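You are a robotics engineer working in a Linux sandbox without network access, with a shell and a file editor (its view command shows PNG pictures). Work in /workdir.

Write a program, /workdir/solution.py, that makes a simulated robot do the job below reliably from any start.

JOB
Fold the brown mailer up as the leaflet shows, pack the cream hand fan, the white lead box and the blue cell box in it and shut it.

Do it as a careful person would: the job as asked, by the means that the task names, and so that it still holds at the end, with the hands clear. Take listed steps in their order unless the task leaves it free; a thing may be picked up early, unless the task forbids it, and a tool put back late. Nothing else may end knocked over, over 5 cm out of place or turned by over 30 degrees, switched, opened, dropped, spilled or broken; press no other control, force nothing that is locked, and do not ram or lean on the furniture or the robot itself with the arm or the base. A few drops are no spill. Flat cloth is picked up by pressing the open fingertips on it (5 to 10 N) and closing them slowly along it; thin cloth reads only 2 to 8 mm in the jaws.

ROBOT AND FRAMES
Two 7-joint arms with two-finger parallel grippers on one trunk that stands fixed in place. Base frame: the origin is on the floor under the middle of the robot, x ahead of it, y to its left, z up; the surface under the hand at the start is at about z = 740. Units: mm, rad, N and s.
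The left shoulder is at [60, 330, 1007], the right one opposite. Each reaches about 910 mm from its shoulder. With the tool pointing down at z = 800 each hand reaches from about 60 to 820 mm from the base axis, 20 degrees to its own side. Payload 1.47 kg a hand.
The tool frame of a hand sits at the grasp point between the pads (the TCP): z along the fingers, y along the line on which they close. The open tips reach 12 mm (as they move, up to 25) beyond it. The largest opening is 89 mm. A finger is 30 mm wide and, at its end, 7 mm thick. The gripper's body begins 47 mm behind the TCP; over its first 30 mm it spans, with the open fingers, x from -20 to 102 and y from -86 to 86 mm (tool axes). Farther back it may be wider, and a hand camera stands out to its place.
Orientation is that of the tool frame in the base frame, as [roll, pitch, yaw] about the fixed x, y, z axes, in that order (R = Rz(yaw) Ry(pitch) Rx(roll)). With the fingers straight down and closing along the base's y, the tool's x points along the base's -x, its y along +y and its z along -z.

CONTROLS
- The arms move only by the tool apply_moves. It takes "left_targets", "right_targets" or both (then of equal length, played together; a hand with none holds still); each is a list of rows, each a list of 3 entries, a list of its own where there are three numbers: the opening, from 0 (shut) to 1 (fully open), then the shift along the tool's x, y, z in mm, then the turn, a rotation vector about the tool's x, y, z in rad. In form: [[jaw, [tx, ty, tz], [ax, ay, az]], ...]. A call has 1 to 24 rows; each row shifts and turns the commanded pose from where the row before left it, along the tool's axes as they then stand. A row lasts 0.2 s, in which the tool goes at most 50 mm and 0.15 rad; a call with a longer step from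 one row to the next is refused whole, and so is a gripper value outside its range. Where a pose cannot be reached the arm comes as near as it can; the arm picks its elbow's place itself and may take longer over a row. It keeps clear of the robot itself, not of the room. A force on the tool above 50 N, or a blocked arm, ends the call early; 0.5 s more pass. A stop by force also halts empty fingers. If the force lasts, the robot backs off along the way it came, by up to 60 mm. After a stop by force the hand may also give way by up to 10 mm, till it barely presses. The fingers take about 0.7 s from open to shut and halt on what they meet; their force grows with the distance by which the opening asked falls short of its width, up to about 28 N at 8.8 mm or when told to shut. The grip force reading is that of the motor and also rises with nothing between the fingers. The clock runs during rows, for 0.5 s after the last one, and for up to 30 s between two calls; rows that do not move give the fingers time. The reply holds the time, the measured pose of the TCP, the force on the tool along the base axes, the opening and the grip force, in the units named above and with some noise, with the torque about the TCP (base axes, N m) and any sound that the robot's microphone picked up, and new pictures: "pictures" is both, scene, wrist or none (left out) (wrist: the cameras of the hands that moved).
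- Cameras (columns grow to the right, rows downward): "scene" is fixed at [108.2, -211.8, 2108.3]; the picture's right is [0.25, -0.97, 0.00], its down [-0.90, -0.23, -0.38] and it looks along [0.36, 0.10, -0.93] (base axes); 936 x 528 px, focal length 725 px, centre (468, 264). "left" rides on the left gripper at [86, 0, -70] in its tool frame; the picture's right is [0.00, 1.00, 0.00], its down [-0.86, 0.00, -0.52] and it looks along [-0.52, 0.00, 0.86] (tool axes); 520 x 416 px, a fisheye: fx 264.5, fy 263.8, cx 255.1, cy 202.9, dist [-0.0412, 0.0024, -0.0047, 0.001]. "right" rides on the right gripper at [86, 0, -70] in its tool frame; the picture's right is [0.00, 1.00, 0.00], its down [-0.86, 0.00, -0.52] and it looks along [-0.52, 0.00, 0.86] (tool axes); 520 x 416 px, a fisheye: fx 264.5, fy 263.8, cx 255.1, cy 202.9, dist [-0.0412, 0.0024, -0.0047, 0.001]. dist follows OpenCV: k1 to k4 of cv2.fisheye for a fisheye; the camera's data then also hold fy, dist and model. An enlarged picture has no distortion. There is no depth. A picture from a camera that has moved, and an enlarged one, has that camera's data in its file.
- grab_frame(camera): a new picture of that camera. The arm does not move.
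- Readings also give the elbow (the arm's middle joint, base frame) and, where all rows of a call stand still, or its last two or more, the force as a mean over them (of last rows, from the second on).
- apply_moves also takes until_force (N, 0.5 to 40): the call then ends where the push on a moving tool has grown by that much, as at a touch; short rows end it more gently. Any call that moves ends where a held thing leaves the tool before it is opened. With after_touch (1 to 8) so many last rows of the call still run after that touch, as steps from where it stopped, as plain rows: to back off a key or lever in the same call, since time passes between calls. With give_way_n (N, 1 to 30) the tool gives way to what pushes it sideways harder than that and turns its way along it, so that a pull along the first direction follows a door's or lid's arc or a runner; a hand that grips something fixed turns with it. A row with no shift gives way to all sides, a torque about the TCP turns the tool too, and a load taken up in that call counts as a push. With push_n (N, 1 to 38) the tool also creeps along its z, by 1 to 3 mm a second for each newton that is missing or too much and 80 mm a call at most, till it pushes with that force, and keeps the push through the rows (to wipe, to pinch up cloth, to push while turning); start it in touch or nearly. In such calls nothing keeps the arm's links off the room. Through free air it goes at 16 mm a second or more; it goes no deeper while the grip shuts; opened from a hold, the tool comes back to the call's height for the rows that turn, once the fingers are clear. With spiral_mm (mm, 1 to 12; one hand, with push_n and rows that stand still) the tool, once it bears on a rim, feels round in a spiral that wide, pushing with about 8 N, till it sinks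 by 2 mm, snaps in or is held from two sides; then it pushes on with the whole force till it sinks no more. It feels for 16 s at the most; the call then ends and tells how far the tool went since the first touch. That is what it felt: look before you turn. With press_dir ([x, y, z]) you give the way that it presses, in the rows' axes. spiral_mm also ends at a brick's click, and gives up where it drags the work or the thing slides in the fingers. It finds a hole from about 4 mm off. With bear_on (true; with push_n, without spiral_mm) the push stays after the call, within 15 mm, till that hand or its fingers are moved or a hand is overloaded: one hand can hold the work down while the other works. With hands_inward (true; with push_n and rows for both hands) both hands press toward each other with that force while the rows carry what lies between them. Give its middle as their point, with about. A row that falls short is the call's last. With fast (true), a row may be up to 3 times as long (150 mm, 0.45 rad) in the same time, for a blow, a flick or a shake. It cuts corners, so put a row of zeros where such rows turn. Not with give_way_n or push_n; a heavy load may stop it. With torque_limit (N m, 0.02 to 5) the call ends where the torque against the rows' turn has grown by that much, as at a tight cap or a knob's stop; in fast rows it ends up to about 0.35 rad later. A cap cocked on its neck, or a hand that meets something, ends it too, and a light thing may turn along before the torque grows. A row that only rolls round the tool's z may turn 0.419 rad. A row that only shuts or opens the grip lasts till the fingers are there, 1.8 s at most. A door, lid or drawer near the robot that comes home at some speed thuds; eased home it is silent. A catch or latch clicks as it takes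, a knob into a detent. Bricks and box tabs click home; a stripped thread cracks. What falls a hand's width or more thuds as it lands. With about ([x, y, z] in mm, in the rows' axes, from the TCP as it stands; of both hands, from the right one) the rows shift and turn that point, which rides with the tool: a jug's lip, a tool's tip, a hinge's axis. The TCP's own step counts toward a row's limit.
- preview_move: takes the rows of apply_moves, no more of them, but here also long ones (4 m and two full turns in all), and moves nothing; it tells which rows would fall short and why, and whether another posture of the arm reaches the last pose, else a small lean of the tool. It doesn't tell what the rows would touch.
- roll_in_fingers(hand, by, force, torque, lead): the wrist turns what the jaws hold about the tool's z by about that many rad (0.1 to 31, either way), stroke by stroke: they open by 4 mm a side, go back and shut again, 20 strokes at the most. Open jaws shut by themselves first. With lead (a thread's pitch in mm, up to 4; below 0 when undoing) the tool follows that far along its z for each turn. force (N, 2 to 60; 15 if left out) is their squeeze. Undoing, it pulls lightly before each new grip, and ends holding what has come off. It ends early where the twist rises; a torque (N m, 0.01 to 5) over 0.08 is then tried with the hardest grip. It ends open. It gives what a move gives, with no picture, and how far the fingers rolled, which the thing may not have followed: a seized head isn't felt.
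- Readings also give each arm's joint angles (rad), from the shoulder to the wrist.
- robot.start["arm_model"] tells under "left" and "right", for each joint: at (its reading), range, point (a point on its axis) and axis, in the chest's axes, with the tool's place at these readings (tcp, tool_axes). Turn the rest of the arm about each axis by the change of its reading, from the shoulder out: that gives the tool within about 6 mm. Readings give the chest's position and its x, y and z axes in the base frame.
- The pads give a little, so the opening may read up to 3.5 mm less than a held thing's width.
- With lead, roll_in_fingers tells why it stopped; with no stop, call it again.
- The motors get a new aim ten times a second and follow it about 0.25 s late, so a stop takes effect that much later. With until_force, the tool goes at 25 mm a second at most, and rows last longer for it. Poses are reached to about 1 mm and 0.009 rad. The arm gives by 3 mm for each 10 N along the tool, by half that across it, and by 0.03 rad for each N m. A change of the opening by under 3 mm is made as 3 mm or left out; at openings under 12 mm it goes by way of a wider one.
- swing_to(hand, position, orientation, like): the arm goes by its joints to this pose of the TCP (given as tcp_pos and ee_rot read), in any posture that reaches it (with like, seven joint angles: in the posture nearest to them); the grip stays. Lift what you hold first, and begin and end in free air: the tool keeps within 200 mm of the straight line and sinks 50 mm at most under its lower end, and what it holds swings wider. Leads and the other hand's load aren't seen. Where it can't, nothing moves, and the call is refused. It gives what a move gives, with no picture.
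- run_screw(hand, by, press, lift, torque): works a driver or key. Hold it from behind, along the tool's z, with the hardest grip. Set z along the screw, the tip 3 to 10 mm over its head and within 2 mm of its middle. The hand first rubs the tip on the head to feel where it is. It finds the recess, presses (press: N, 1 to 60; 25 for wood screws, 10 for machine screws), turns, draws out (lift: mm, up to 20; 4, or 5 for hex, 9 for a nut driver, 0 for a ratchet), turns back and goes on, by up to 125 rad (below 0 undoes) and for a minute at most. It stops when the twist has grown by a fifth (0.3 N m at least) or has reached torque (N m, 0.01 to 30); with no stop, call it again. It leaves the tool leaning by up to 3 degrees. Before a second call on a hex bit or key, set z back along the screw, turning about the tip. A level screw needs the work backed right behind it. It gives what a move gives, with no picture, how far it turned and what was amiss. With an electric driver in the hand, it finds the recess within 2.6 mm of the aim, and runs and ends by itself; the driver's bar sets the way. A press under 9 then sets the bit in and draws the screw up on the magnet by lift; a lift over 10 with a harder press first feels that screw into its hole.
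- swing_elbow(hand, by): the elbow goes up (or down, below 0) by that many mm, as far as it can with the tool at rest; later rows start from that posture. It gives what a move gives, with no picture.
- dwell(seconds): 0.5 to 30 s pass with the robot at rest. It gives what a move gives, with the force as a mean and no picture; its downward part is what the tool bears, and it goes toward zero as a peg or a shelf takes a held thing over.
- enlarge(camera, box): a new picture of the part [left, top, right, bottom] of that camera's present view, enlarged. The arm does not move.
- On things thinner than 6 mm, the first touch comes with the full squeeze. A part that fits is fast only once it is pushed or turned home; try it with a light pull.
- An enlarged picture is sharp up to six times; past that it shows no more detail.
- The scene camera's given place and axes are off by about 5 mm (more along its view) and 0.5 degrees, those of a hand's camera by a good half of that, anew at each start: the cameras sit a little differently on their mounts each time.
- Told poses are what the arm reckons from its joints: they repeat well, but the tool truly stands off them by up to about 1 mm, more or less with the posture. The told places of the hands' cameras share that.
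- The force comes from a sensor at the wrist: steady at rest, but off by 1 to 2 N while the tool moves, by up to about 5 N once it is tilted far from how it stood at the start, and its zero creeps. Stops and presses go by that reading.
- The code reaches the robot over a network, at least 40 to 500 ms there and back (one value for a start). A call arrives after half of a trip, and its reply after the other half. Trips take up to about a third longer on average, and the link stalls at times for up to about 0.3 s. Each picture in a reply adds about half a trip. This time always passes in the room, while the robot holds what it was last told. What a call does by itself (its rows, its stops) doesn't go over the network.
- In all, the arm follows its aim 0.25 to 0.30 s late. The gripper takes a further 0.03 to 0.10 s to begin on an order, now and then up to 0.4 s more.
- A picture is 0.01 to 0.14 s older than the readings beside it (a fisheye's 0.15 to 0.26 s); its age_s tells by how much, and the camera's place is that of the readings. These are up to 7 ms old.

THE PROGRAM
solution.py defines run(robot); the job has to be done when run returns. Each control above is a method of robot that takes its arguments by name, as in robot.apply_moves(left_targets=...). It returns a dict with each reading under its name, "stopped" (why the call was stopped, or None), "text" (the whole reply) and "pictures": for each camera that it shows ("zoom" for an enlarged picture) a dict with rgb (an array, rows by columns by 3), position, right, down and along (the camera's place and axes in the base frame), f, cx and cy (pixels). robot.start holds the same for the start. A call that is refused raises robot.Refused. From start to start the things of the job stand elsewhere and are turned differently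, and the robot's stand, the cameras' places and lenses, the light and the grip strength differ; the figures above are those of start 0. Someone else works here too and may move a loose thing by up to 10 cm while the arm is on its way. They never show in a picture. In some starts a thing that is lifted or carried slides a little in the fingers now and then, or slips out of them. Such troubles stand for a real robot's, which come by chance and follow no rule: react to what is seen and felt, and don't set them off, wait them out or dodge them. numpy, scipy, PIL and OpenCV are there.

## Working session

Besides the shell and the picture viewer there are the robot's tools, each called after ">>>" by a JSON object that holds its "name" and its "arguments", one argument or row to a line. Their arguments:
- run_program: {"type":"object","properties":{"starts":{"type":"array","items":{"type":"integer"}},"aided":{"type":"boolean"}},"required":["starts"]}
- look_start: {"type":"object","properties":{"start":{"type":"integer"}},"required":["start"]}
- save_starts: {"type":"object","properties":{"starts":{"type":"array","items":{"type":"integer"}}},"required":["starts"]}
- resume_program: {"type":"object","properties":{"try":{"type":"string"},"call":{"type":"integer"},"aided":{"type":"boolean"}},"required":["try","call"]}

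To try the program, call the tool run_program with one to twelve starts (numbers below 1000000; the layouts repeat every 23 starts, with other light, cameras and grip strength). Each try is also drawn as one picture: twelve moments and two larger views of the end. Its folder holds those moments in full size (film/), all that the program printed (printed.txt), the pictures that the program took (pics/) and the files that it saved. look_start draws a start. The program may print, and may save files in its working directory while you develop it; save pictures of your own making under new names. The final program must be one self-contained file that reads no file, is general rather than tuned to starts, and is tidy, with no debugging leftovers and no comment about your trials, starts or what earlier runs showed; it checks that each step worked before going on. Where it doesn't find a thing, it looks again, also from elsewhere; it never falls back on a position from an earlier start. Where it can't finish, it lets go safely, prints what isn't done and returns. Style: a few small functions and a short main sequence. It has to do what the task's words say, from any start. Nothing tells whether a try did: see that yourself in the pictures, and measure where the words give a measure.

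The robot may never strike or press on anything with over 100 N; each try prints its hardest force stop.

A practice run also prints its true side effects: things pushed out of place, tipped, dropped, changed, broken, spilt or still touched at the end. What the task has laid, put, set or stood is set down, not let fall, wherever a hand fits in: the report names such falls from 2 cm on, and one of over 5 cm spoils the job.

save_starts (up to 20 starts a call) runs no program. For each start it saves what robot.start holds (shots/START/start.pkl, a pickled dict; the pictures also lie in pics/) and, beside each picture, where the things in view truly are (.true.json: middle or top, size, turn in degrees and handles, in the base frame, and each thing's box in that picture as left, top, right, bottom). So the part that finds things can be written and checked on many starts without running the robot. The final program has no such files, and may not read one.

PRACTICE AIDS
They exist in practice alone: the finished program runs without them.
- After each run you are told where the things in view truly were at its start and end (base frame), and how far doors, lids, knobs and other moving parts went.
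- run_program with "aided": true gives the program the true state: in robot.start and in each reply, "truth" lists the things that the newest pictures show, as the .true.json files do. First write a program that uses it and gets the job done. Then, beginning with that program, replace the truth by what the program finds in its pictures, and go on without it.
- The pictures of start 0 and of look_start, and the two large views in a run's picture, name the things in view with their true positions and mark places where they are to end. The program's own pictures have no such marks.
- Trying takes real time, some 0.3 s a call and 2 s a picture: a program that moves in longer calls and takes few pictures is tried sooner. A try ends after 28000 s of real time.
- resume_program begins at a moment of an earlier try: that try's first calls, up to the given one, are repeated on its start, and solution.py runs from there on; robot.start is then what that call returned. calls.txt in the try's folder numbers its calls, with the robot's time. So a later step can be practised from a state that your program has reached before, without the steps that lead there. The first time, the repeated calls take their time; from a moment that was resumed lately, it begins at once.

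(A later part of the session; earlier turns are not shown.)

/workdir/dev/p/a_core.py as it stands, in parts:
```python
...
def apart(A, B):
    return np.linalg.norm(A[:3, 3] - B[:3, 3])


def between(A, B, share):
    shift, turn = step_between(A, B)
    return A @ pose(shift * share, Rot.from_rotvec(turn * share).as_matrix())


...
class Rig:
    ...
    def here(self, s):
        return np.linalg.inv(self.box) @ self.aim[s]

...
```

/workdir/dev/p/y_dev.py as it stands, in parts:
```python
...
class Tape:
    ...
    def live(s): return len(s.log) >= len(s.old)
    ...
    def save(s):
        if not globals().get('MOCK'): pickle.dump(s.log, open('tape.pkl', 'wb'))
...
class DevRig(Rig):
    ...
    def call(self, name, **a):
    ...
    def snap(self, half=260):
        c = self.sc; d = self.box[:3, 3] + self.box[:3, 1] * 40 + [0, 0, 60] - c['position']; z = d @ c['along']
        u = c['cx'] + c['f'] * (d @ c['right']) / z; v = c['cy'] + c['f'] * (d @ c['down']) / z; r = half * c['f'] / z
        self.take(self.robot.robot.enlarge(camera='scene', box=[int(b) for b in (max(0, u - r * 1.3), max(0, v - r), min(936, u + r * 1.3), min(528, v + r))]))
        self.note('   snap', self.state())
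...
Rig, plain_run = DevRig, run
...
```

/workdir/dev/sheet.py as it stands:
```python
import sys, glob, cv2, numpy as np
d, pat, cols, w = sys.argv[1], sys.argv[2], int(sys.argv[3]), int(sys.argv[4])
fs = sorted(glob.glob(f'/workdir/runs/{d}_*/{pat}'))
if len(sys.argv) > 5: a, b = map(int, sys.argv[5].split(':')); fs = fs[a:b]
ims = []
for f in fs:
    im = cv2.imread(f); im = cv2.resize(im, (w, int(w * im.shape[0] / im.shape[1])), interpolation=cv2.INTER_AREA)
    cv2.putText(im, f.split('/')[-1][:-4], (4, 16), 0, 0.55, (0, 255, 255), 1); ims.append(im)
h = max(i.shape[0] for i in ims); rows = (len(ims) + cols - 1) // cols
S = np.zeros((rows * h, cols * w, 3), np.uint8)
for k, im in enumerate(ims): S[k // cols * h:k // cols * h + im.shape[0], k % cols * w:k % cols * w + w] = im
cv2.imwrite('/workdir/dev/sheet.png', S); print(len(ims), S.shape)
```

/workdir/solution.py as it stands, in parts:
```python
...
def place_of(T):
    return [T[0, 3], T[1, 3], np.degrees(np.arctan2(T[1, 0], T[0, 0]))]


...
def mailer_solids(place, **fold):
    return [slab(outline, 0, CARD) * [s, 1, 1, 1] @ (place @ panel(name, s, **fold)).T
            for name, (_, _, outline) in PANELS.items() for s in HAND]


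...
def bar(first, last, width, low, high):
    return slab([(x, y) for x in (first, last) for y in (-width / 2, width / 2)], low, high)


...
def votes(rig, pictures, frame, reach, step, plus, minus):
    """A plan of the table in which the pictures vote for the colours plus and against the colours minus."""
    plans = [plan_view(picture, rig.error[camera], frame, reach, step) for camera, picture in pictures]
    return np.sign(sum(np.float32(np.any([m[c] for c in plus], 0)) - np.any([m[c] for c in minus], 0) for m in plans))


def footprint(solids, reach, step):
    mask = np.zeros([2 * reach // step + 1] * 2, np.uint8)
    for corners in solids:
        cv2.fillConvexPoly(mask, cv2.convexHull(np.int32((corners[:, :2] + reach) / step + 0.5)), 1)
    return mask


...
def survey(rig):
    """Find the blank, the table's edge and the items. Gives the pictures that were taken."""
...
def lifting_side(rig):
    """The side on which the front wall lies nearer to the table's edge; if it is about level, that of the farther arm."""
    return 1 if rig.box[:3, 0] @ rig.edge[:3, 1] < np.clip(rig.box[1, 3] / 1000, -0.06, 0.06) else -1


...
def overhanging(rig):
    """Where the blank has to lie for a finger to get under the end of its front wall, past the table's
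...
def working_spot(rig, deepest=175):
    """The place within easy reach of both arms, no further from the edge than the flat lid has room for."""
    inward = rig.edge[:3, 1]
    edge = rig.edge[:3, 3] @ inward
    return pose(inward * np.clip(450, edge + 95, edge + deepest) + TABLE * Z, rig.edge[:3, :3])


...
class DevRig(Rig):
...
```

View /workdir/shots/18/pics/000_scene.png

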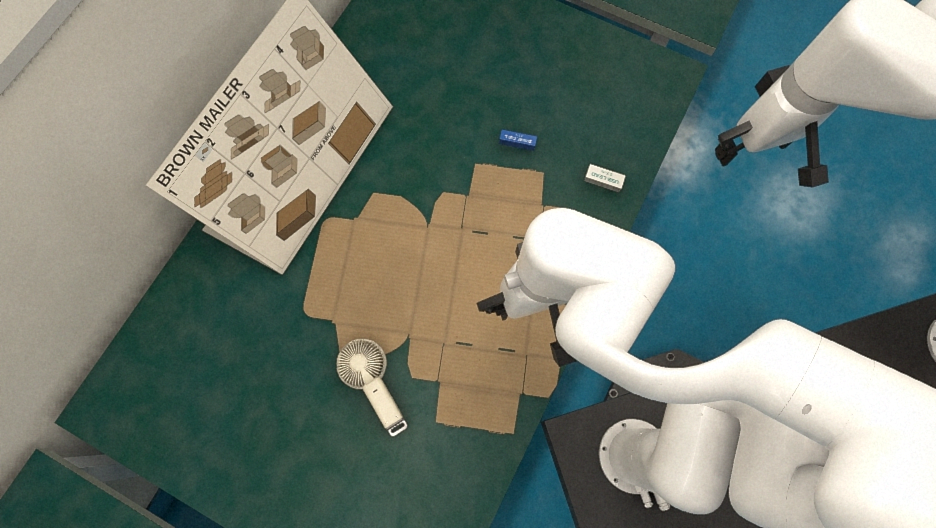

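>>> {"name": "run_program", "arguments": {
  "starts": [28,34,35,37,39,40],
  "aided": true
}}

```text
start 28: the program ran to its end; ended at 586 s after 251 calls; force stops 0; side effects: none; picture: runs/061_start28/film.png
truly, at the start (base frame, mm): brown mailer middle [514.0, 52.0, 741.0], turned -69.0 degrees; cream hand fan middle [646.0, 377.0, 761.0], turned -78.0 degrees; brown mailer inside top [518.0, 54.0, 743.0], turned -69.0 degrees; white lead box middle [451.0, -251.0, 750.0], turned 117.0 degrees; blue cell box middle [658.0, -346.0, 751.0], turned -169.0 degrees; brown mailer left outer wall middle [458.0, 194.0, 741.0], turned to 0.0 degrees (shut 90.0, open 0.0); brown mailer left wall top middle [445.0, 229.0, 741.0], turned to 0.0 degrees (shut 90.0, open 0.0); brown mailer left front ear middle [358.0, 152.0, 741.0], turned to -0.0 degrees (shut 90.0, open 0.0); brown mailer left inner wall middle [432.0, 263.0, 741.0], turned to 0.0 degrees (shut 90.0, open 0.0); brown mailer right front ear middle [467.0, -127.0, 741.0], turned to -0.0 degrees (shut 90.0, open 0.0); brown mailer left back ear middle [561.0, 232.0, 741.0], turned to 0.0 degrees (shut 90.0, open 0.0); brown mailer front wall middle [411.0, 12.0, 741.0], turned to 0.0 degrees (shut 90.0, open 0.0); brown mailer right wall top middle [583.0, -125.0, 741.0], turned to 0.0 degrees (shut 90.0, open 0.0); brown mailer back wall middle [617.0, 92.0, 741.0], turned to -0.0 degrees (shut 90.0, open 0.0); brown mailer right inner wall middle [596.0, -159.0, 741.0], turned to 0.0 degrees (shut 90.0, open 0.0); brown mailer right outer wall middle [569.0, -90.0, 741.0], turned to 0.0 degrees (shut 90.0, open 0.0)
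truly, at the end (base frame, mm): brown mailer middle [444.0, 6.0, 741.0], turned -90.0 degrees; brown mailer right wall top middle [443.0, -109.0, 810.0], turned to 87.7 degrees (shut 90.0, open 0.0); brown mailer left wall top middle [445.0, 121.0, 810.0], turned to 87.0 degrees (shut 90.0, open 0.0); brown mailer right lid wing middle [442.0, -100.0, 782.0], turned to 93.1 degrees (shut 90.0, open 0.0); brown mailer right outer wall middle [443.0, -113.0, 776.0], turned to 89.6 degrees (shut 90.0, open 0.0); brown mailer left lid wing middle [444.0, 111.0, 782.0], turned to 93.5 degrees (shut 90.0, open 0.0); brown mailer right inner wall middle [443.0, -106.0, 776.0], turned to 91.7 degrees (shut 90.0, open 0.0); brown mailer left outer wall middle [445.0, 124.0, 776.0], turned to 89.6 degrees (shut 90.0, open 0.0); brown mailer left inner wall middle [445.0, 117.0, 776.0], turned to 92.4 degrees (shut 90.0, open 0.0); brown mailer lid middle [445.0, 6.0, 808.0], turned to 89.8 degrees (shut 90.0, open 0.0); brown mailer front wall middle [367.0, 6.0, 775.0], turned to 89.1 degrees (shut 90.0, open 0.0); brown mailer back wall middle [520.0, 5.0, 776.0], turned to 91.1 degrees (shut 90.0, open 0.0)
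truly, parts that move: brown mailer left outer wall turns from 90 (shut) to 0 (open) degrees: 0 at the start, -0.1 to 90 on the way, 89.6 at the end; brown mailer left wall top turns from 90 (shut) to 0 (open) degrees: 0 at the start, 0 to 98.9 on the way, 87 at the end; brown mailer left front ear turns from 90 (shut) to 0 (open) degrees: -0 at the start, -16 to 158.3 on the way, 89.6 at the end; brown mailer left inner wall turns from 90 (shut) to 0 (open) degrees: 0 at the start, 0 to 108.8 on the way, 92.4 at the end; brown mailer right front ear turns from 90 (shut) to 0 (open) degrees: -0 at the start, -16 to 158.1 on the way, 89.6 at the end; brown mailer left back ear turns from 90 (shut) to 0 (open) degrees: 0 at the start, -73.8 to 157.1 on the way, 89.7 at the end; brown mailer front wall turns from 90 (shut) to 0 (open) degrees: 0 at the start, 0 to 142.7 on the way, 89.1 at the end; brown mailer right wall top turns from 90 (shut) to 0 (open) degrees: 0 at the start, 0 to 99 on the way, 87.7 at the end
['== shut the lid'] 878s real

start 34: the program ran to its end; ended at 699 s after 270 calls; force stops 0; side effects: none; picture: runs/061_start34/film.png
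truly, at the start (base frame, mm): brown mailer middle [477.0, -23.0, 741.0], turned -93.0 degrees; cream hand fan middle [625.0, 345.0, 761.0], turned -114.0 degrees; brown mailer inside top [481.0, -23.0, 743.0], turned -93.0 degrees; white lead box middle [497.0, -381.0, 750.0], turned 171.0 degrees; blue cell box middle [651.0, -290.0, 751.0], turned 18.0 degrees; brown mailer left outer wall middle [485.0, 130.0, 741.0], turned to 0.0 degrees (shut 90.0, open 0.0); brown mailer left wall top middle [487.0, 167.0, 741.0], turned to 0.0 degrees (shut 90.0, open 0.0); brown mailer left front ear middle [376.0, 133.0, 741.0], turned to -0.0 degrees (shut 90.0, open 0.0); brown mailer left inner wall middle [489.0, 204.0, 741.0], turned to 0.0 degrees (shut 90.0, open 0.0); brown mailer left back ear middle [594.0, 121.0, 741.0], turned to 0.0 degrees (shut 90.0, open 0.0); brown mailer front wall middle [367.0, -17.0, 741.0], turned to 0.0 degrees (shut 90.0, open 0.0); brown mailer back wall middle [588.0, -29.0, 741.0], turned to -0.0 degrees (shut 90.0, open 0.0); brown mailer right inner wall middle [465.0, -249.0, 741.0], turned to 0.0 degrees (shut 90.0, open 0.0); brown mailer right wall top middle [467.0, -212.0, 741.0], turned to 0.0 degrees (shut 90.0, open 0.0); brown mailer right front ear middle [360.0, -167.0, 741.0], turned to -0.0 degrees (shut 90.0, open 0.0); brown mailer right outer wall middle [469.0, -175.0, 741.0], turned to 0.0 degrees (shut 90.0, open 0.0)
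truly, at the end (base frame, mm): brown mailer middle [446.0, 1.0, 741.0], turned -91.0 degrees; brown mailer right wall top middle [444.0, -115.0, 810.0], turned to 86.1 degrees (shut 90.0, open 0.0); brown mailer left wall top middle [447.0, 116.0, 810.0], turned to 86.6 degrees (shut 90.0, open 0.0); brown mailer right lid wing middle [439.0, -102.0, 797.0], turned to 99.3 degrees (shut 90.0, open 0.0); brown mailer left lid wing middle [442.0, 103.0, 798.0], turned to 99.6 degrees (shut 90.0, open 0.0); brown mailer right outer wall middle [444.0, -118.0, 776.0], turned to 89.6 degrees (shut 90.0, open 0.0); brown mailer left outer wall middle [447.0, 119.0, 776.0], turned to 89.6 degrees (shut 90.0, open 0.0); brown mailer left inner wall middle [447.0, 112.0, 776.0], turned to 92.8 degrees (shut 90.0, open 0.0); brown mailer lid middle [447.0, 1.0, 822.0], turned to 79.1 degrees (shut 90.0, open 0.0); brown mailer tuck flap middle [373.0, 2.0, 804.0], turned to 98.3 degrees (shut 90.0, open 0.0); brown mailer front wall middle [369.0, 2.0, 775.0], turned to 89.4 degrees (shut 90.0, open 0.0); brown mailer back wall middle [522.0, 0.0, 776.0], turned to 91.1 degrees (shut 90.0, open 0.0)
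truly, parts that move: brown mailer left outer wall turns from 90 (shut) to 0 (open) degrees: 0 at the start, -0.1 to 90.1 on the way, 89.6 at the end; brown mailer left wall top turns from 90 (shut) to 0 (open) degrees: 0 at the start, 0 to 98.9 on the way, 86.6 at the end; brown mailer left front ear turns from 90 (shut) to 0 (open) degrees: -0 at the start, -19.7 to 158.2 on the way, 89.6 at the end; brown mailer left inner wall turns from 90 (shut) to 0 (open) degrees: 0 at the start, 0 to 108.4 on the way, 92.8 at the end; brown mailer left back ear turns from 90 (shut) to 0 (open) degrees: 0 at the start, -74.5 to 157.9 on the way, 89.7 at the end; brown mailer front wall turns from 90 (shut) to 0 (open) degrees: 0 at the start, 0 to 144.2 on the way, 89.4 at the end; brown mailer back wall turns from 90 (shut) to 0 (open) degrees: -0 at the start, -0 to 161.1 on the way, 91.1 at the end; brown mailer right inner wall turns from 90 (shut) to 0 (open) degrees: 0 at the start, 0 to 109 on the way, 93.3 at the end
Trouble in trying to shut the lid: stopped in row 1 (right hand): the held thing left the tool; the commanded pose is now the measured one
['== shut the lid'] 1087s real

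start 35: the program ran to its end; ended at 43 s after 16 calls; force stops 0; side effects: none; picture: runs/061_start35/film.png
truly, at the start (base frame, mm): brown mailer middle [484.0, 29.0, 741.0], turned -114.0 degrees; cream hand fan middle [530.0, 337.0, 761.0], turned -97.0 degrees; brown mailer inside top [488.0, 27.0, 743.0], turned -114.0 degrees; white lead box middle [371.0, -357.0, 750.0], turned 51.0 degrees; blue cell box middle [511.0, -378.0, 751.0], turned 177.0 degrees; brown mailer front wall middle [383.0, 74.0, 741.0], turned to 0.0 degrees (shut 90.0, open 0.0); brown mailer left front ear middle [446.0, 211.0, 741.0], turned to -0.0 degrees (shut 90.0, open 0.0); brown mailer left outer wall middle [547.0, 168.0, 741.0], turned to 0.0 degrees (shut 90.0, open 0.0); brown mailer left wall top middle [562.0, 202.0, 741.0], turned to 0.0 degrees (shut 90.0, open 0.0); brown mailer back wall middle [585.0, -17.0, 741.0], turned to -0.0 degrees (shut 90.0, open 0.0); brown mailer left inner wall middle [577.0, 236.0, 741.0], turned to 0.0 degrees (shut 90.0, open 0.0); brown mailer left back ear middle [645.0, 121.0, 741.0], turned to 0.0 degrees (shut 90.0, open 0.0); brown mailer right front ear middle [323.0, -62.0, 741.0], turned to -0.0 degrees (shut 90.0, open 0.0); brown mailer right outer wall middle [421.0, -110.0, 741.0], turned to 0.0 degrees (shut 90.0, open 0.0); brown mailer right inner wall middle [390.0, -178.0, 741.0], turned to 0.0 degrees (shut 90.0, open 0.0); brown mailer right wall top middle [406.0, -144.0, 741.0], turned to 0.0 degrees (shut 90.0, open 0.0)
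truly, at the end (base frame, mm): brown mailer middle [484.0, 29.0, 741.0], turned -114.0 degrees; cream hand fan middle [530.0, 337.0, 761.0], turned -97.0 degrees; brown mailer inside top [488.0, 27.0, 743.0], turned -114.0 degrees; white lead box middle [371.0, -357.0, 750.0], turned 51.0 degrees; blue cell box middle [511.0, -378.0, 751.0], turned 177.0 degrees; brown mailer left inner wall middle [577.0, 236.0, 741.0], turned to 0.0 degrees (shut 90.0, open 0.0); brown mailer right inner wall middle [390.0, -178.0, 741.0], turned to 0.0 degrees (shut 90.0, open 0.0); brown mailer left wall top middle [562.0, 202.0, 741.0], turned to 0.0 degrees (shut 90.0, open 0.0); brown mailer right wall top middle [406.0, -144.0, 741.0], turned to 0.0 degrees (shut 90.0, open 0.0); brown mailer right front ear middle [323.0, -62.0, 741.0], turned to -0.0 degrees (shut 90.0, open 0.0); brown mailer left front ear middle [446.0, 211.0, 741.0], turned to -0.0 degrees (shut 90.0, open 0.0); brown mailer left outer wall middle [547.0, 168.0, 741.0], turned to 0.0 degrees (shut 90.0, open 0.0); brown mailer right outer wall middle [421.0, -110.0, 741.0], turned to 0.0 degrees (shut 90.0, open 0.0); brown mailer left back ear middle [645.0, 121.0, 741.0], turned to 0.0 degrees (shut 90.0, open 0.0); brown mailer right back ear middle [522.0, -153.0, 741.0], turned to 0.0 degrees (shut 90.0, open 0.0)
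truly, parts that move: brown mailer front wall turns from 90 (shut) to 0 (open) degrees: 0 at the start, 0 to 0 on the way, 0 at the end; brown mailer left front ear turns from 90 (shut) to 0 (open) degrees: -0 at the start, -0 to -0 on the way, -0 at the end; brown mailer left outer wall turns from 90 (shut) to 0 (open) degrees: 0 at the start, 0 to 0 on the way, 0 at the end; brown mailer left wall top turns from 90 (shut) to 0 (open) degrees: 0 at the start, 0 to 0 on the way, 0 at the end; brown mailer back wall turns from 90 (shut) to 0 (open) degrees: -0 at the start, -0 to -0 on the way, -0 at the end; brown mailer left inner wall turns from 90 (shut) to 0 (open) degrees: 0 at the start, 0 to 0 on the way, 0 at the end; brown mailer left back ear turns from 90 (shut) to 0 (open) degrees: 0 at the start, 0 to 0 on the way, 0 at the end; brown mailer right front ear turns from 90 (shut) to 0 (open) degrees: -0 at the start, -0 to -0 on the way, -0 at the end
Not done: there is no room to set the cream hand fan aside
[] 75s real

start 37: the program ran to its end; ended at 577 s after 260 calls; force stops 0; side effects: none; picture: runs/061_start37/film.png
truly, at the start (base frame, mm): brown mailer middle [525.0, 75.0, 741.0], turned -99.0 degrees; cream hand fan middle [598.0, 381.0, 761.0], turned -110.0 degrees; brown mailer inside top [529.0, 74.0, 743.0], turned -99.0 degrees; white lead box middle [481.0, -382.0, 750.0], turned 59.0 degrees; blue cell box middle [460.0, -279.0, 751.0], turned -57.0 degrees; brown mailer right inner wall middle [491.0, -149.0, 741.0], turned to 0.0 degrees (shut 90.0, open 0.0); brown mailer right wall top middle [497.0, -113.0, 741.0], turned to 0.0 degrees (shut 90.0, open 0.0); brown mailer left front ear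 middle [440.0, 239.0, 741.0], turned to -0.0 degrees (shut 90.0, open 0.0); brown mailer front wall middle [416.0, 91.0, 741.0], turned to 0.0 degrees (shut 90.0, open 0.0); brown mailer right front ear middle [395.0, -57.0, 741.0], turned to -0.0 degrees (shut 90.0, open 0.0); brown mailer right outer wall middle [503.0, -76.0, 741.0], turned to 0.0 degrees (shut 90.0, open 0.0); brown mailer left outer wall middle [548.0, 226.0, 741.0], turned to 0.0 degrees (shut 90.0, open 0.0); brown mailer left wall top middle [554.0, 263.0, 741.0], turned to 0.0 degrees (shut 90.0, open 0.0); brown mailer left inner wall middle [559.0, 299.0, 741.0], turned to 0.0 degrees (shut 90.0, open 0.0); brown mailer right back ear middle [611.0, -90.0, 741.0], turned to 0.0 degrees (shut 90.0, open 0.0); brown mailer left back ear middle [656.0, 207.0, 741.0], turned to 0.0 degrees (shut 90.0, open 0.0)
truly, at the end (base frame, mm): brown mailer right wall top middle [460.0, -114.0, 810.0], turned to 86.9 degrees (shut 90.0, open 0.0); brown mailer left wall top middle [447.0, 116.0, 810.0], turned to 87.8 degrees (shut 90.0, open 0.0); brown mailer right lid wing middle [458.0, -105.0, 782.0], turned to 93.8 degrees (shut 90.0, open 0.0); brown mailer right outer wall middle [461.0, -118.0, 776.0], turned to 89.6 degrees (shut 90.0, open 0.0); brown mailer left outer wall middle [447.0, 119.0, 776.0], turned to 89.6 degrees (shut 90.0, open 0.0); brown mailer right inner wall middle [460.0, -111.0, 776.0], turned to 92.5 degrees (shut 90.0, open 0.0); brown mailer left lid wing middle [447.0, 102.0, 782.0], turned to 102.4 degrees (shut 90.0, open 0.0); brown mailer left inner wall middle [448.0, 112.0, 776.0], turned to 91.6 degrees (shut 90.0, open 0.0); brown mailer lid middle [454.0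, 1.0, 808.0], turned to 90.3 degrees (shut 90.0, open 0.0); brown mailer front wall middle [377.0, -4.0, 775.0], turned to 89.2 degrees (shut 90.0, open 0.0); brown mailer back wall middle [530.0, 5.0, 776.0], turned to 91.1 degrees (shut 90.0, open 0.0)
truly, parts that move: brown mailer right inner wall turns from 90 (shut) to 0 (open) degrees: 0 at the start, 0 to 108.6 on the way, 92.5 at the end; brown mailer right wall top turns from 90 (shut) to 0 (open) degrees: 0 at the start, 0 to 98.6 on the way, 86.9 at the end; brown mailer left front ear turns from 90 (shut) to 0 (open) degrees: -0 at the start, -19.8 to 158.1 on the way, 89.6 at the end; brown mailer front wall turns from 90 (shut) to 0 (open) degrees: 0 at the start, 0 to 144.2 on the way, 89.2 at the end; brown mailer right front ear turns from 90 (shut) to 0 (open) degrees: -0 at the start, -19.8 to 160.1 on the way, 89.6 at the end; brown mailer right outer wall turns from 90 (shut) to 0 (open) degrees: 0 at the start, -0.1 to 90 on the way, 89.6 at the end; brown mailer left outer wall turns from 90 (shut) to 0 (open) degrees: 0 at the start, -0.1 to 90 on the way, 89.6 at the end; brown mailer left wall top turns from 90 (shut) to 0 (open) degrees: 0 at the start, 0 to 98.9 on the way, 87.8 at the end
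['== shut the lid'] 907s real

start 39: the program ran to its end; ended at 577 s after 269 calls; force stops 0; side effects: none; picture: runs/061_start39/film.png
truly, at the start (base frame, mm): brown mailer middle [440.0, 95.0, 741.0], turned -102.0 degrees; cream hand fan middle [562.0, 361.0, 761.0], turned -107.0 degrees; brown mailer inside top [444.0, 94.0, 743.0], turned -102.0 degrees; white lead box middle [523.0, -210.0, 750.0], turned -137.0 degrees; blue cell box middle [418.0, -308.0, 751.0], turned -57.0 degrees; brown mailer right inner wall middle [392.0, -126.0, 741.0], turned to 0.0 degrees (shut 90.0, open 0.0); brown mailer right wall top middle [399.0, -90.0, 741.0], turned to 0.0 degrees (shut 90.0, open 0.0); brown mailer right outer wall middle [407.0, -54.0, 741.0], turned to 0.0 degrees (shut 90.0, open 0.0); brown mailer right back ear middle [515.0, -75.0, 741.0], turned to 0.0 degrees (shut 90.0, open 0.0); brown mailer left outer wall middle [472.0, 244.0, 741.0], turned to 0.0 degrees (shut 90.0, open 0.0); brown mailer right front ear middle [301.0, -28.0, 741.0], turned to -0.0 degrees (shut 90.0, open 0.0); brown mailer left front ear middle [365.0, 265.0, 741.0], turned to -0.0 degrees (shut 90.0, open 0.0); brown mailer right lid wing middle [628.0, -82.0, 741.0], turned to 0.0 degrees (shut 90.0, open 0.0); brown mailer left wall top middle [480.0, 281.0, 741.0], turned to 0.0 degrees (shut 90.0, open 0.0); brown mailer front wall middle [332.0, 119.0, 741.0], turned to 0.0 degrees (shut 90.0, open 0.0); brown mailer left inner wall middle [488.0, 317.0, 741.0], turned to 0.0 degrees (shut 90.0, open 0.0)
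truly, at the end (base frame, mm): brown mailer middle [448.0, 2.0, 741.0], turned -91.0 degrees; brown mailer left wall top middle [450.0, 117.0, 810.0], turned to 87.0 degrees (shut 90.0, open 0.0); brown mailer right wall top middle [445.0, -113.0, 810.0], turned to 86.4 degrees (shut 90.0, open 0.0); brown mailer left lid wing middle [448.0, 107.0, 783.0], turned to 94.5 degrees (shut 90.0, open 0.0); brown mailer right lid wing middle [444.0, -103.0, 783.0], turned to 93.6 degrees (shut 90.0, open 0.0); brown mailer left outer wall middle [450.0, 121.0, 776.0], turned to 89.6 degrees (shut 90.0, open 0.0); brown mailer right outer wall middle [445.0, -116.0, 776.0], turned to 89.6 degrees (shut 90.0, open 0.0); brown mailer left inner wall middle [450.0, 113.0, 776.0], turned to 92.4 degrees (shut 90.0, open 0.0); brown mailer right inner wall middle [445.0, -109.0, 776.0], turned to 93.0 degrees (shut 90.0, open 0.0); brown mailer lid middle [448.0, 2.0, 808.0], turned to 89.8 degrees (shut 90.0, open 0.0); brown mailer tuck flap middle [374.0, 4.0, 777.0], turned to 89.9 degrees (shut 90.0, open 0.0); brown mailer front wall middle [371.0, 4.0, 775.0], turned to 89.2 degrees (shut 90.0, open 0.0); brown mailer back wall middle [524.0, 0.0, 776.0], turned to 91.1 degrees (shut 90.0, open 0.0)
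truly, parts that move: brown mailer right inner wall turns from 90 (shut) to 0 (open) degrees: 0 at the start, 0 to 108.2 on the way, 93 at the end; brown mailer right wall top turns from 90 (shut) to 0 (open) degrees: 0 at the start, 0 to 98.6 on the way, 86.4 at the end; brown mailer right outer wall turns from 90 (shut) to 0 (open) degrees: 0 at the start, -0.1 to 90 on the way, 89.6 at the end; brown mailer right back ear turns from 90 (shut) to 0 (open) degrees: 0 at the start, -76.5 to 158 on the way, 89.7 at the end; brown mailer left outer wall turns from 90 (shut) to 0 (open) degrees: 0 at the start, -0.1 to 90 on the way, 89.6 at the end; brown mailer right front ear turns from 90 (shut) to 0 (open) degrees: -0 at the start, -16.9 to 159.7 on the way, 89.6 at the end; brown mailer left front ear turns from 90 (shut) to 0 (open) degrees: -0 at the start, -16.9 to 158.5 on the way, 89.6 at the end; brown mailer right lid wing turns from 90 (shut) to 0 (open) degrees: 0 at the start, 0 to 172 on the way, 93.6 at the end
['== shut the lid'] 902s real

start 40: the program ran to its end; ended at 549 s after 261 calls; force stops 0; side effects: none; picture: runs/061_start40/film.png
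truly, at the start (base frame, mm): brown mailer middle [493.0, 33.0, 741.0], turned -98.0 degrees; cream hand fan middle [606.0, 447.0, 761.0], turned -129.0 degrees; brown mailer inside top [497.0, 32.0, 743.0], turned -98.0 degrees; white lead box middle [469.0, -301.0, 750.0], turned 133.0 degrees; blue cell box middle [625.0, -226.0, 751.0], turned 153.0 degrees; brown mailer right inner wall middle [461.0, -192.0, 741.0], turned to 0.0 degrees (shut 90.0, open 0.0); brown mailer right wall top middle [467.0, -155.0, 741.0], turned to 0.0 degrees (shut 90.0, open 0.0); brown mailer right outer wall middle [472.0, -118.0, 741.0], turned to 0.0 degrees (shut 90.0, open 0.0); brown mailer left wall top middle [520.0, 221.0, 741.0], turned to 0.0 degrees (shut 90.0, open 0.0); brown mailer right front ear middle [364.0, -100.0, 741.0], turned to -0.0 degrees (shut 90.0, open 0.0); brown mailer left inner wall middle [525.0, 257.0, 741.0], turned to 0.0 degrees (shut 90.0, open 0.0); brown mailer right back ear middle [580.0, -131.0, 741.0], turned to 0.0 degrees (shut 90.0, open 0.0); brown mailer left outer wall middle [515.0, 184.0, 741.0], turned to 0.0 degrees (shut 90.0, open 0.0); brown mailer left front ear middle [406.0, 197.0, 741.0], turned to -0.0 degrees (shut 90.0, open 0.0); brown mailer left back ear middle [623.0, 166.0, 741.0], turned to 0.0 degrees (shut 90.0, open 0.0); brown mailer front wall middle [384.0, 48.0, 741.0], turned to 0.0 degrees (shut 90.0, open 0.0)
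truly, at the end (base frame, mm): brown mailer middle [449.0, 3.0, 741.0], turned -90.0 degrees; brown mailer right wall top middle [448.0, -112.0, 810.0], turned to 85.7 degrees (shut 90.0, open 0.0); brown mailer left wall top middle [450.0, 118.0, 810.0], turned to 85.9 degrees (shut 90.0, open 0.0); brown mailer right lid wing middle [447.0, -102.0, 782.0], turned to 93.6 degrees (shut 90.0, open 0.0); brown mailer right outer wall middle [448.0, -116.0, 776.0], turned to 89.6 degrees (shut 90.0, open 0.0); brown mailer left outer wall middle [450.0, 121.0, 776.0], turned to 89.6 degrees (shut 90.0, open 0.0); brown mailer left lid wing middle [448.0, 106.0, 782.0], turned to 97.5 degrees (shut 90.0, open 0.0); brown mailer right inner wall middle [448.0, -109.0, 776.0], turned to 93.7 degrees (shut 90.0, open 0.0); brown mailer left inner wall middle [450.0, 114.0, 776.0], turned to 93.5 degrees (shut 90.0, open 0.0); brown mailer lid middle [449.0, 3.0, 808.0], turned to 90.0 degrees (shut 90.0, open 0.0); brown mailer tuck flap middle [375.0, 3.0, 776.0], turned to 89.6 degrees (shut 90.0, open 0.0); brown mailer front wall middle [372.0, 3.0, 775.0], turned to 89.2 degrees (shut 90.0, open 0.0); brown mailer back wall middle [525.0, 2.0, 776.0], turned to 91.1 degrees (shut 90.0, open 0.0)
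truly, parts that move: brown mailer right inner wall turns from 90 (shut) to 0 (open) degrees: 0 at the start, 0 to 107.9 on the way, 93.7 at the end; brown mailer right wall top turns from 90 (shut) to 0 (open) degrees: 0 at the start, 0 to 98.4 on the way, 85.7 at the end; brown mailer right outer wall turns from 90 (shut) to 0 (open) degrees: 0 at the start, -0.1 to 89.9 on the way, 89.6 at the end; brown mailer left wall top turns from 90 (shut) to 0 (open) degrees: 0 at the start, 0 to 98.7 on the way, 85.9 at the end; brown mailer right front ear turns from 90 (shut) to 0 (open) degrees: -0 at the start, -18.3 to 160.1 on the way, 89.6 at the end; brown mailer left inner wall turns from 90 (shut) to 0 (open) degrees: 0 at the start, 0 to 108 on the way, 93.5 at the end; brown mailer right back ear turns from 90 (shut) to 0 (open) degrees: 0 at the start, -75.1 to 158.5 on the way, 89.7 at the end; brown mailer left outer wall turns from 90 (shut) to 0 (open) degrees: 0 at the start, -0.1 to 89.9 on the way, 89.6 at the end
['== shut the lid'] 865s real
```

```bash
cd /workdir/dev; ./cut 061_start34 "== shut the lid" "zzzz" 40 175; ./cut 061_start34 "== cream" "== bend the wings" 100 150 | grep -E "moved|set down|shows|==" | head -20; cut -c1-150 ../runs/061_start35/log.txt | grep -v view_from | tail -22
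```

```text
== shut the lid
257 t670 shut_lid:919 l[-41 115  40] F[2 0 0] g0 r[  0  73 277] F[ 0 -1  1] g56
258 t672 shut_lid:920 l[ 0 90 30] F[1 1 0] g0
259 t677 shut_lid:921 r[ -1 -30 111] F[ 1 -5  7] g59
   moved cream hand fan [-13.8   0.2  24. ] yaw 123 tilt 4
260 t679 shut_lid:922 r[ -2 -37  86] F[ 0 -5  6] g58
261 t682 shut_lid:923 r[  0 -55  98] F[0 0 2] g60
   moved cream hand fan [-12.8 -10.8  24. ] yaw 122 tilt 4
   moved white lead box [ 56.4 -65.6  13. ] yaw 179 tilt 0
   moved blue cell box [ 58.2 -19.6  14. ] yaw 16.2 tilt 0
262 t683 shut_lid:924 r[ -1 -55  84] F[ 4  0 17] g63
263 t685 shut_lid:926 r[  0 -59 104] F[ 0 -1  1] g60 !! stopped in row 1 (right hand): the held thing left the tool
264 t686 let_go:188 r[  0 -58 175] F[ 0 -1  1] g60
265 t688 let_go:188 l[-53 116  67] F[1 1 0] g0
LOOK [446.3   0.  -90.7] moved [  1.1 -12.5  -0.5] miss 0.018 seen 0.98 l=90 t=95 | true d=[-0.9 -0.3 -0.3] t0 lfe=90 liw=93 llw=100 low=90 lwt=87 rbe=90 rfe=90 riw=93 rlw=99 
== cream hand fan
   moved cream hand fan [-11.2   3.  107. ] yaw 120 tilt 10
   moved cream hand fan [-12.2   3.   36. ] yaw 120 tilt 10
   moved cream hand fan [-11.2   3.   28. ] yaw 120 tilt 10
set down 4.96
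   moved cream hand fan [-12.2   4.   24. ] yaw 120 tilt 4
shows 0.857 2.45e+03
== white lead box
   moved white lead box [ 56.4 -44.1  96. ] yaw 181 tilt 15
   moved white lead box [ 57.4 -44.1  24. ] yaw 181 tilt 15
   moved white lead box [ 57.4 -44.1  17. ] yaw 181 tilt 15
set down 4.36
   moved white lead box [ 57.4 -46.1  13. ] yaw 181 tilt 0
shows 0.853 1.74e+03
== blue cell box
   moved blue cell box [57.9 -4.1 97. ] yaw 16.7 tilt 0
   moved blue cell box [57.9 -4.1 26. ] yaw 16.7 tilt 0
   moved blue cell box [57.9 -3.1 14. ] yaw 16.7 tilt 0
set down 2.14
shows 0.816 1.31e+03
sight cream hand fan right [530.4 335.6  -4.3] 0.118 0.914
sight cream hand fan left [535.4 343.3 161.7] 0.411 0.674
sight cream hand fan left [529.7 334.4  -6.4] 0.00992 0.98
sight cream hand fan left [533.7 344.3 161.9] 0.456 0.752
sight cream hand fan left [528.8 336.1  -6.3] 0.0641 0.927
sight cream hand fan right [530.8 334.2  -4.3] 0.121 0.928
sight cream hand fan right [ 545.6  349.9 -174.5] 0.435 0.955
sight cream hand fan left [538.7 330.5 168.8] 0.478 0.932
sight cream hand fan left [530.3 334.9  -5.9] 0.0167 0.864
sight white lead box scene [ 371.7 -350.4   49.6] 0.033 0.944
sight white lead box right [ 372.7 -358.4   51.4] 0.0193 0.975
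sight white lead box left [ 373.3 -356.6   51.2] 0.0474 0.976
sight white lead box right [ 371.7 -357.    50.7] 0.0459 0.944
sight white lead box left [ 372.  -356.9   50.3] 0.0716 0.974
sight blue cell box scene [ 510.8 -371.4  177.2] 0.0525 0.999
sight blue cell box right [ 512.4 -377.8  177.3] 0.0621 0.999
sight blue cell box left [ 513.  -376.6  176.4] 0.101 0.999
sight blue cell box scene [ 509.6 -371.   177.4] 0.044 0.589
sight blue cell box right [ 511.3 -377.4  177.4] 0.043 0.999
sight blue cell box left [ 511.5 -377.9  176.3] 0.106 0.999
15 t41 let_go:188 r[257 -82 370] F[0 0 0] g89
16 t43 let_go:188 l[-269  -66  370] F[0 0 0] g89
```

```bash
cd /workdir/dev; cat > p/z_exp.py <<'E'
old_shut = shut_lid
def shut_lid(rig, s=1):
    plain = Rig.attempt
    def att(self, paths, gaps=None, **o):
        if not self.robot.live(): return plain(self, paths, gaps, **o)
        (s, p), = paths.items()
        for T in p if isinstance(p, list) else [p]:
            A = self.here(s); n = int(apart(A, T) / 7) + 1
            for k in range(1, n + 1):
                plain(self, {s: between(A, T, k / n)}, gaps, **o); self.snap(150)
        att.n += 1
        if att.n == 3: raise SystemExit
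        return True
    att.n = 0
    Rig.attempt = att
    try: old_shut(rig)
    except SystemExit: Rig.attempt = plain; rig.robot.save(); open('log.txt', 'w').write('\n'.join(rig.lines) + '\n'); rig.call('dwell', seconds=1); raise Done
class Done(Exception): pass
old_job = job
def job(rig):
    try: old_job(rig)
    except Done: pass
E
./rp 061_start34 259
```

```text
REPLAY = ('061_start34', 259)
```

>>> {"name": "resume_program", "arguments": {
  "try": "061_start34",
  "call": 259,
  "aided": true
}}

```text
start 34: the program ran to its end; ended at 724 s after 25 calls; force stops 0; side effects: mailer lid is still touched; picture: runs/062_start34/film.png
truly, at the start (base frame, mm): brown mailer middle [477.0, -23.0, 741.0], turned -93.0 degrees; cream hand fan middle [625.0, 345.0, 761.0], turned -114.0 degrees; brown mailer inside top [481.0, -23.0, 743.0], turned -93.0 degrees; white lead box middle [497.0, -381.0, 750.0], turned 171.0 degrees; blue cell box middle [651.0, -290.0, 751.0], turned 18.0 degrees; brown mailer left outer wall middle [485.0, 130.0, 741.0], turned to 0.0 degrees (shut 90.0, open 0.0); brown mailer left wall top middle [487.0, 167.0, 741.0], turned to 0.0 degrees (shut 90.0, open 0.0); brown mailer left front ear middle [376.0, 133.0, 741.0], turned to -0.0 degrees (shut 90.0, open 0.0); brown mailer left inner wall middle [489.0, 204.0, 741.0], turned to 0.0 degrees (shut 90.0, open 0.0); brown mailer left back ear middle [594.0, 121.0, 741.0], turned to 0.0 degrees (shut 90.0, open 0.0); brown mailer front wall middle [367.0, -17.0, 741.0], turned to 0.0 degrees (shut 90.0, open 0.0); brown mailer back wall middle [588.0, -29.0, 741.0], turned to -0.0 degrees (shut 90.0, open 0.0); brown mailer right inner wall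 middle [465.0, -249.0, 741.0], turned to 0.0 degrees (shut 90.0, open 0.0); brown mailer right wall top middle [467.0, -212.0, 741.0], turned to 0.0 degrees (shut 90.0, open 0.0); brown mailer right front ear middle [360.0, -167.0, 741.0], turned to -0.0 degrees (shut 90.0, open 0.0); brown mailer right outer wall middle [469.0, -175.0, 741.0], turned to 0.0 degrees (shut 90.0, open 0.0)
truly, at the end (base frame, mm): brown mailer middle [451.0, 1.0, 741.0], turned -90.0 degrees; cream hand fan middle [451.0, 13.0, 764.0], turned 33.0 degrees; brown mailer inside top [455.0, 1.0, 743.0], turned -90.0 degrees; white lead box middle [399.0, -57.0, 753.0], turned 90.0 degrees; blue cell box middle [444.0, -57.0, 754.0], turned -73.0 degrees; brown mailer back wall middle [527.0, 1.0, 776.0], turned to 91.1 degrees (shut 90.0, open 0.0); brown mailer lid middle [451.0, 1.0, 813.0], turned to 86.5 degrees (shut 90.0, open 0.0); brown mailer tuck flap middle [377.0, 0.0, 785.0], turned to 93.0 degrees (shut 90.0, open 0.0); brown mailer front wall middle [374.0, 0.0, 775.0], turned to 89.4 degrees (shut 90.0, open 0.0); brown mailer left back ear middle [491.0, 116.0, 774.0], turned to 89.7 degrees (shut 90.0, open 0.0); brown mailer left lid wing middle [447.0, 104.0, 787.0], turned to 98.4 degrees (shut 90.0, open 0.0); brown mailer right lid wing middle [449.0, -102.0, 787.0], turned to 99.1 degrees (shut 90.0, open 0.0); brown mailer left wall top middle [450.0, 116.0, 810.0], turned to 86.6 degrees (shut 90.0, open 0.0); brown mailer right wall top middle [452.0, -115.0, 810.0], turned to 86.0 degrees (shut 90.0, open 0.0); brown mailer left front ear middle [408.0, 115.0, 775.0], turned to 89.6 degrees (shut 90.0, open 0.0); brown mailer right front ear middle [410.0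, -115.0, 775.0], turned to 89.6 degrees (shut 90.0, open 0.0)
truly, parts that move: brown mailer left outer wall turns from 90 (shut) to 0 (open) degrees: 0 at the start, -0.1 to 90.1 on the way, 89.6 at the end; brown mailer left wall top turns from 90 (shut) to 0 (open) degrees: 0 at the start, 0 to 98.9 on the way, 86.6 at the end; brown mailer left front ear turns from 90 (shut) to 0 (open) degrees: -0 at the start, -19.7 to 158.2 on the way, 89.6 at the end; brown mailer left inner wall turns from 90 (shut) to 0 (open) degrees: 0 at the start, 0 to 108.4 on the way, 92.8 at the end; brown mailer left back ear turns from 90 (shut) to 0 (open) degrees: 0 at the start, -74.5 to 157.9 on the way, 89.7 at the end; brown mailer front wall turns from 90 (shut) to 0 (open) degrees: 0 at the start, 0 to 144.2 on the way, 89.4 at the end; brown mailer back wall turns from 90 (shut) to 0 (open) degrees: -0 at the start, -0 to 161.1 on the way, 91.1 at the end; brown mailer right inner wall turns from 90 (shut) to 0 (open) degrees: 0 at the start, 0 to 109 on the way, 93.2 at the end
['== shut the lid'] 106s real
```

```bash
cd /workdir/dev; sed -n '/^259 t/,$p' ../runs/062_start34/log.txt | sed -E 's/ (lfe|liw|low|lwt|rbe|lbe|rfe|riw|row|rwt)=[0-9]+//g' | cut -c1-130 | head -50; python3 sheet.py 062 "pics/*zoom.png" 4 330 0:12
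```

```text
259 t677 att:1061 r[ -1 -30 111] F[ 1 -5  7] g59
   moved cream hand fan [-13.8   0.2  24. ] yaw 123 tilt 4
260 t699 att:1066 r[ -2 -32 105] F[ 0 -6  7] g58
   snap d=[-0.8  0.2  0.2] t0 bw=91 fw=90 llw=103 l=62 rlw=101 tf=115
261 t701 att:1066 r[ -2 -33 101] F[ 0 -5  7] g58
   snap d=[-0.8  0.2  0.2] t0 bw=91 fw=90 llw=103 l=65 rlw=101 tf=115
262 t703 att:1066 r[ -2 -35  96] F[ 0 -5  6] g58
   snap d=[-0.8  0.2  0.2] t0 bw=91 fw=90 llw=103 l=68 rlw=101 tf=115
263 t705 att:1066 r[ -2 -36  91] F[ 0 -5  6] g58
   snap d=[-0.8  0.2  0.2] t0 bw=91 fw=90 llw=103 l=71 rlw=101 tf=115
264 t707 att:1066 r[ -2 -37  86] F[-1 -5  6] g58
   snap d=[-0.8  0.2  0.2] t0 bw=91 fw=90 llw=103 l=74 rlw=101 tf=115
265 t710 att:1066 r[ -1 -42  90] F[-1 -2  4] g62
   snap d=[-0.8 -0.8  0.2] t0 bw=91 fw=90 llw=103 l=72 rlw=101 tf=101
266 t712 att:1066 r[  1 -48  94] F[0 0 2] g61 !! stopped in row 1 (right hand): the held thing left the tool; the commanded pose i
   moved white lead box [ 57.3 -56.6  13. ] yaw 180 tilt 0
   moved blue cell box [ 58.2 -10.6  14. ] yaw 17.2 tilt 0
   snap d=[ 0.2 -3.8  0.2] t0 bw=91 fw=89 llw=103 l=72 rlw=101 tf=101
267 t714 att:1066 r[  0 -55  99] F[0 0 1] g61
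   snap d=[ 0.2 -4.8  0.2] t0 bw=91 fw=89 llw=103 l=72 rlw=101 tf=101
268 t716 att:1066 r[  0 -56  95] F[0 0 3] g61
   snap d=[ 0.2 -4.8  0.2] t0 bw=91 fw=89 llw=102 l=75 rlw=101 tf=100
269 t718 att:1066 r[  0 -57  88] F[-1 -1  4] g61
   snap d=[ 0.2 -4.8  0.2] t0 bw=91 fw=89 llw=100 l=78 rlw=101 tf=99
270 t720 att:1066 r[  0 -54  86] F[0 2 9] g62
   snap d=[ 0.2 -4.8  0.2] t0 bw=91 fw=89 llw=100 l=79 rlw=100 tf=98
271 t722 att:1066 r[  0 -52  84] F[ 2  5 13] g63
   snap d=[ 0.2 -6.8  0.2] t0 bw=91 fw=89 llw=99 l=84 rlw=99 tf=95
272 t724 shut_lid:1073 l[ 0 89 30] F[1 0 0] g0 r[  0 -59  75] F[0 0 1] g61
12 (558, 1320, 3)
```

```bash
cd /workdir/dev; rm p/z_exp.py; ./rp; cat > off.py <<'E'
"""offline replay of a tape: off.load(run) -> module, robot"""
import sys, pickle, zlib, importlib.util, numpy as np
class End(Exception): pass
class Play:
    class Refused(Exception): pass
    def __init__(s, run, upto=10**6):
        s.L = pickle.load(open(f'/workdir/runs/{run}/tape.pkl', 'rb'))[:upto + 1]; s.i = 0; s.start = s.get(0)
    def get(s, i): return pickle.loads(zlib.decompress(s.L[i][1]))
    def __getattr__(s, name):
        def f(**a):
            s.i += 1
            if s.i >= len(s.L) or s.L[s.i][0] != name: raise End(s.i)
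            return s.get(s.i)
        return f
def load(path='/workdir/solution.py'):
    sp = importlib.util.spec_from_file_location('solution', path); m = importlib.util.module_from_spec(sp); sp.loader.exec_module(m); m.MOCK = True; m.REPLAY = None; return m
E
cat > t1.py <<'E'
from off import *; import cv2
m=load(); r=Play('061_start35'); rig=m.DevRig(r); pics=m.survey(rig)
route=[rig.box, m.overhanging(rig), m.working_spot(rig), m.working_spot(rig,270)]
print([np.round(m.place_of(T)) for T in route], m.lifting_side(rig))
spot=route[-1]; local=np.linalg.inv(spot); reach,step=700,4
passed=[c for A,B in zip(route,route[1:]) for k in range(7) for c in m.mailer_solids(local@m.between(A,B,k/6))]
passed=m.footprint(passed+[m.bar(-265,265,800,0,0)],reach,step)
v=cv2.medianBlur(m.votes(rig,pics,spot,reach,step,['table'],['floor','card','pale','blue']),5)
im=np.dstack([passed*120,(v>0)*200,(v<0)*200]).astype(np.uint8)
cv2.imwrite('sheet.png',cv2.resize(im[::-1],None,fx=1.6,fy=1.6,interpolation=0))
E
python3 t1.py
```

```text
REPLAY = None
[array([ 484.,   28., -114.]), array([ 447.,   28., -114.]), array([450.,  -0., -90.]), array([450.,  -0., -90.])] 1
```

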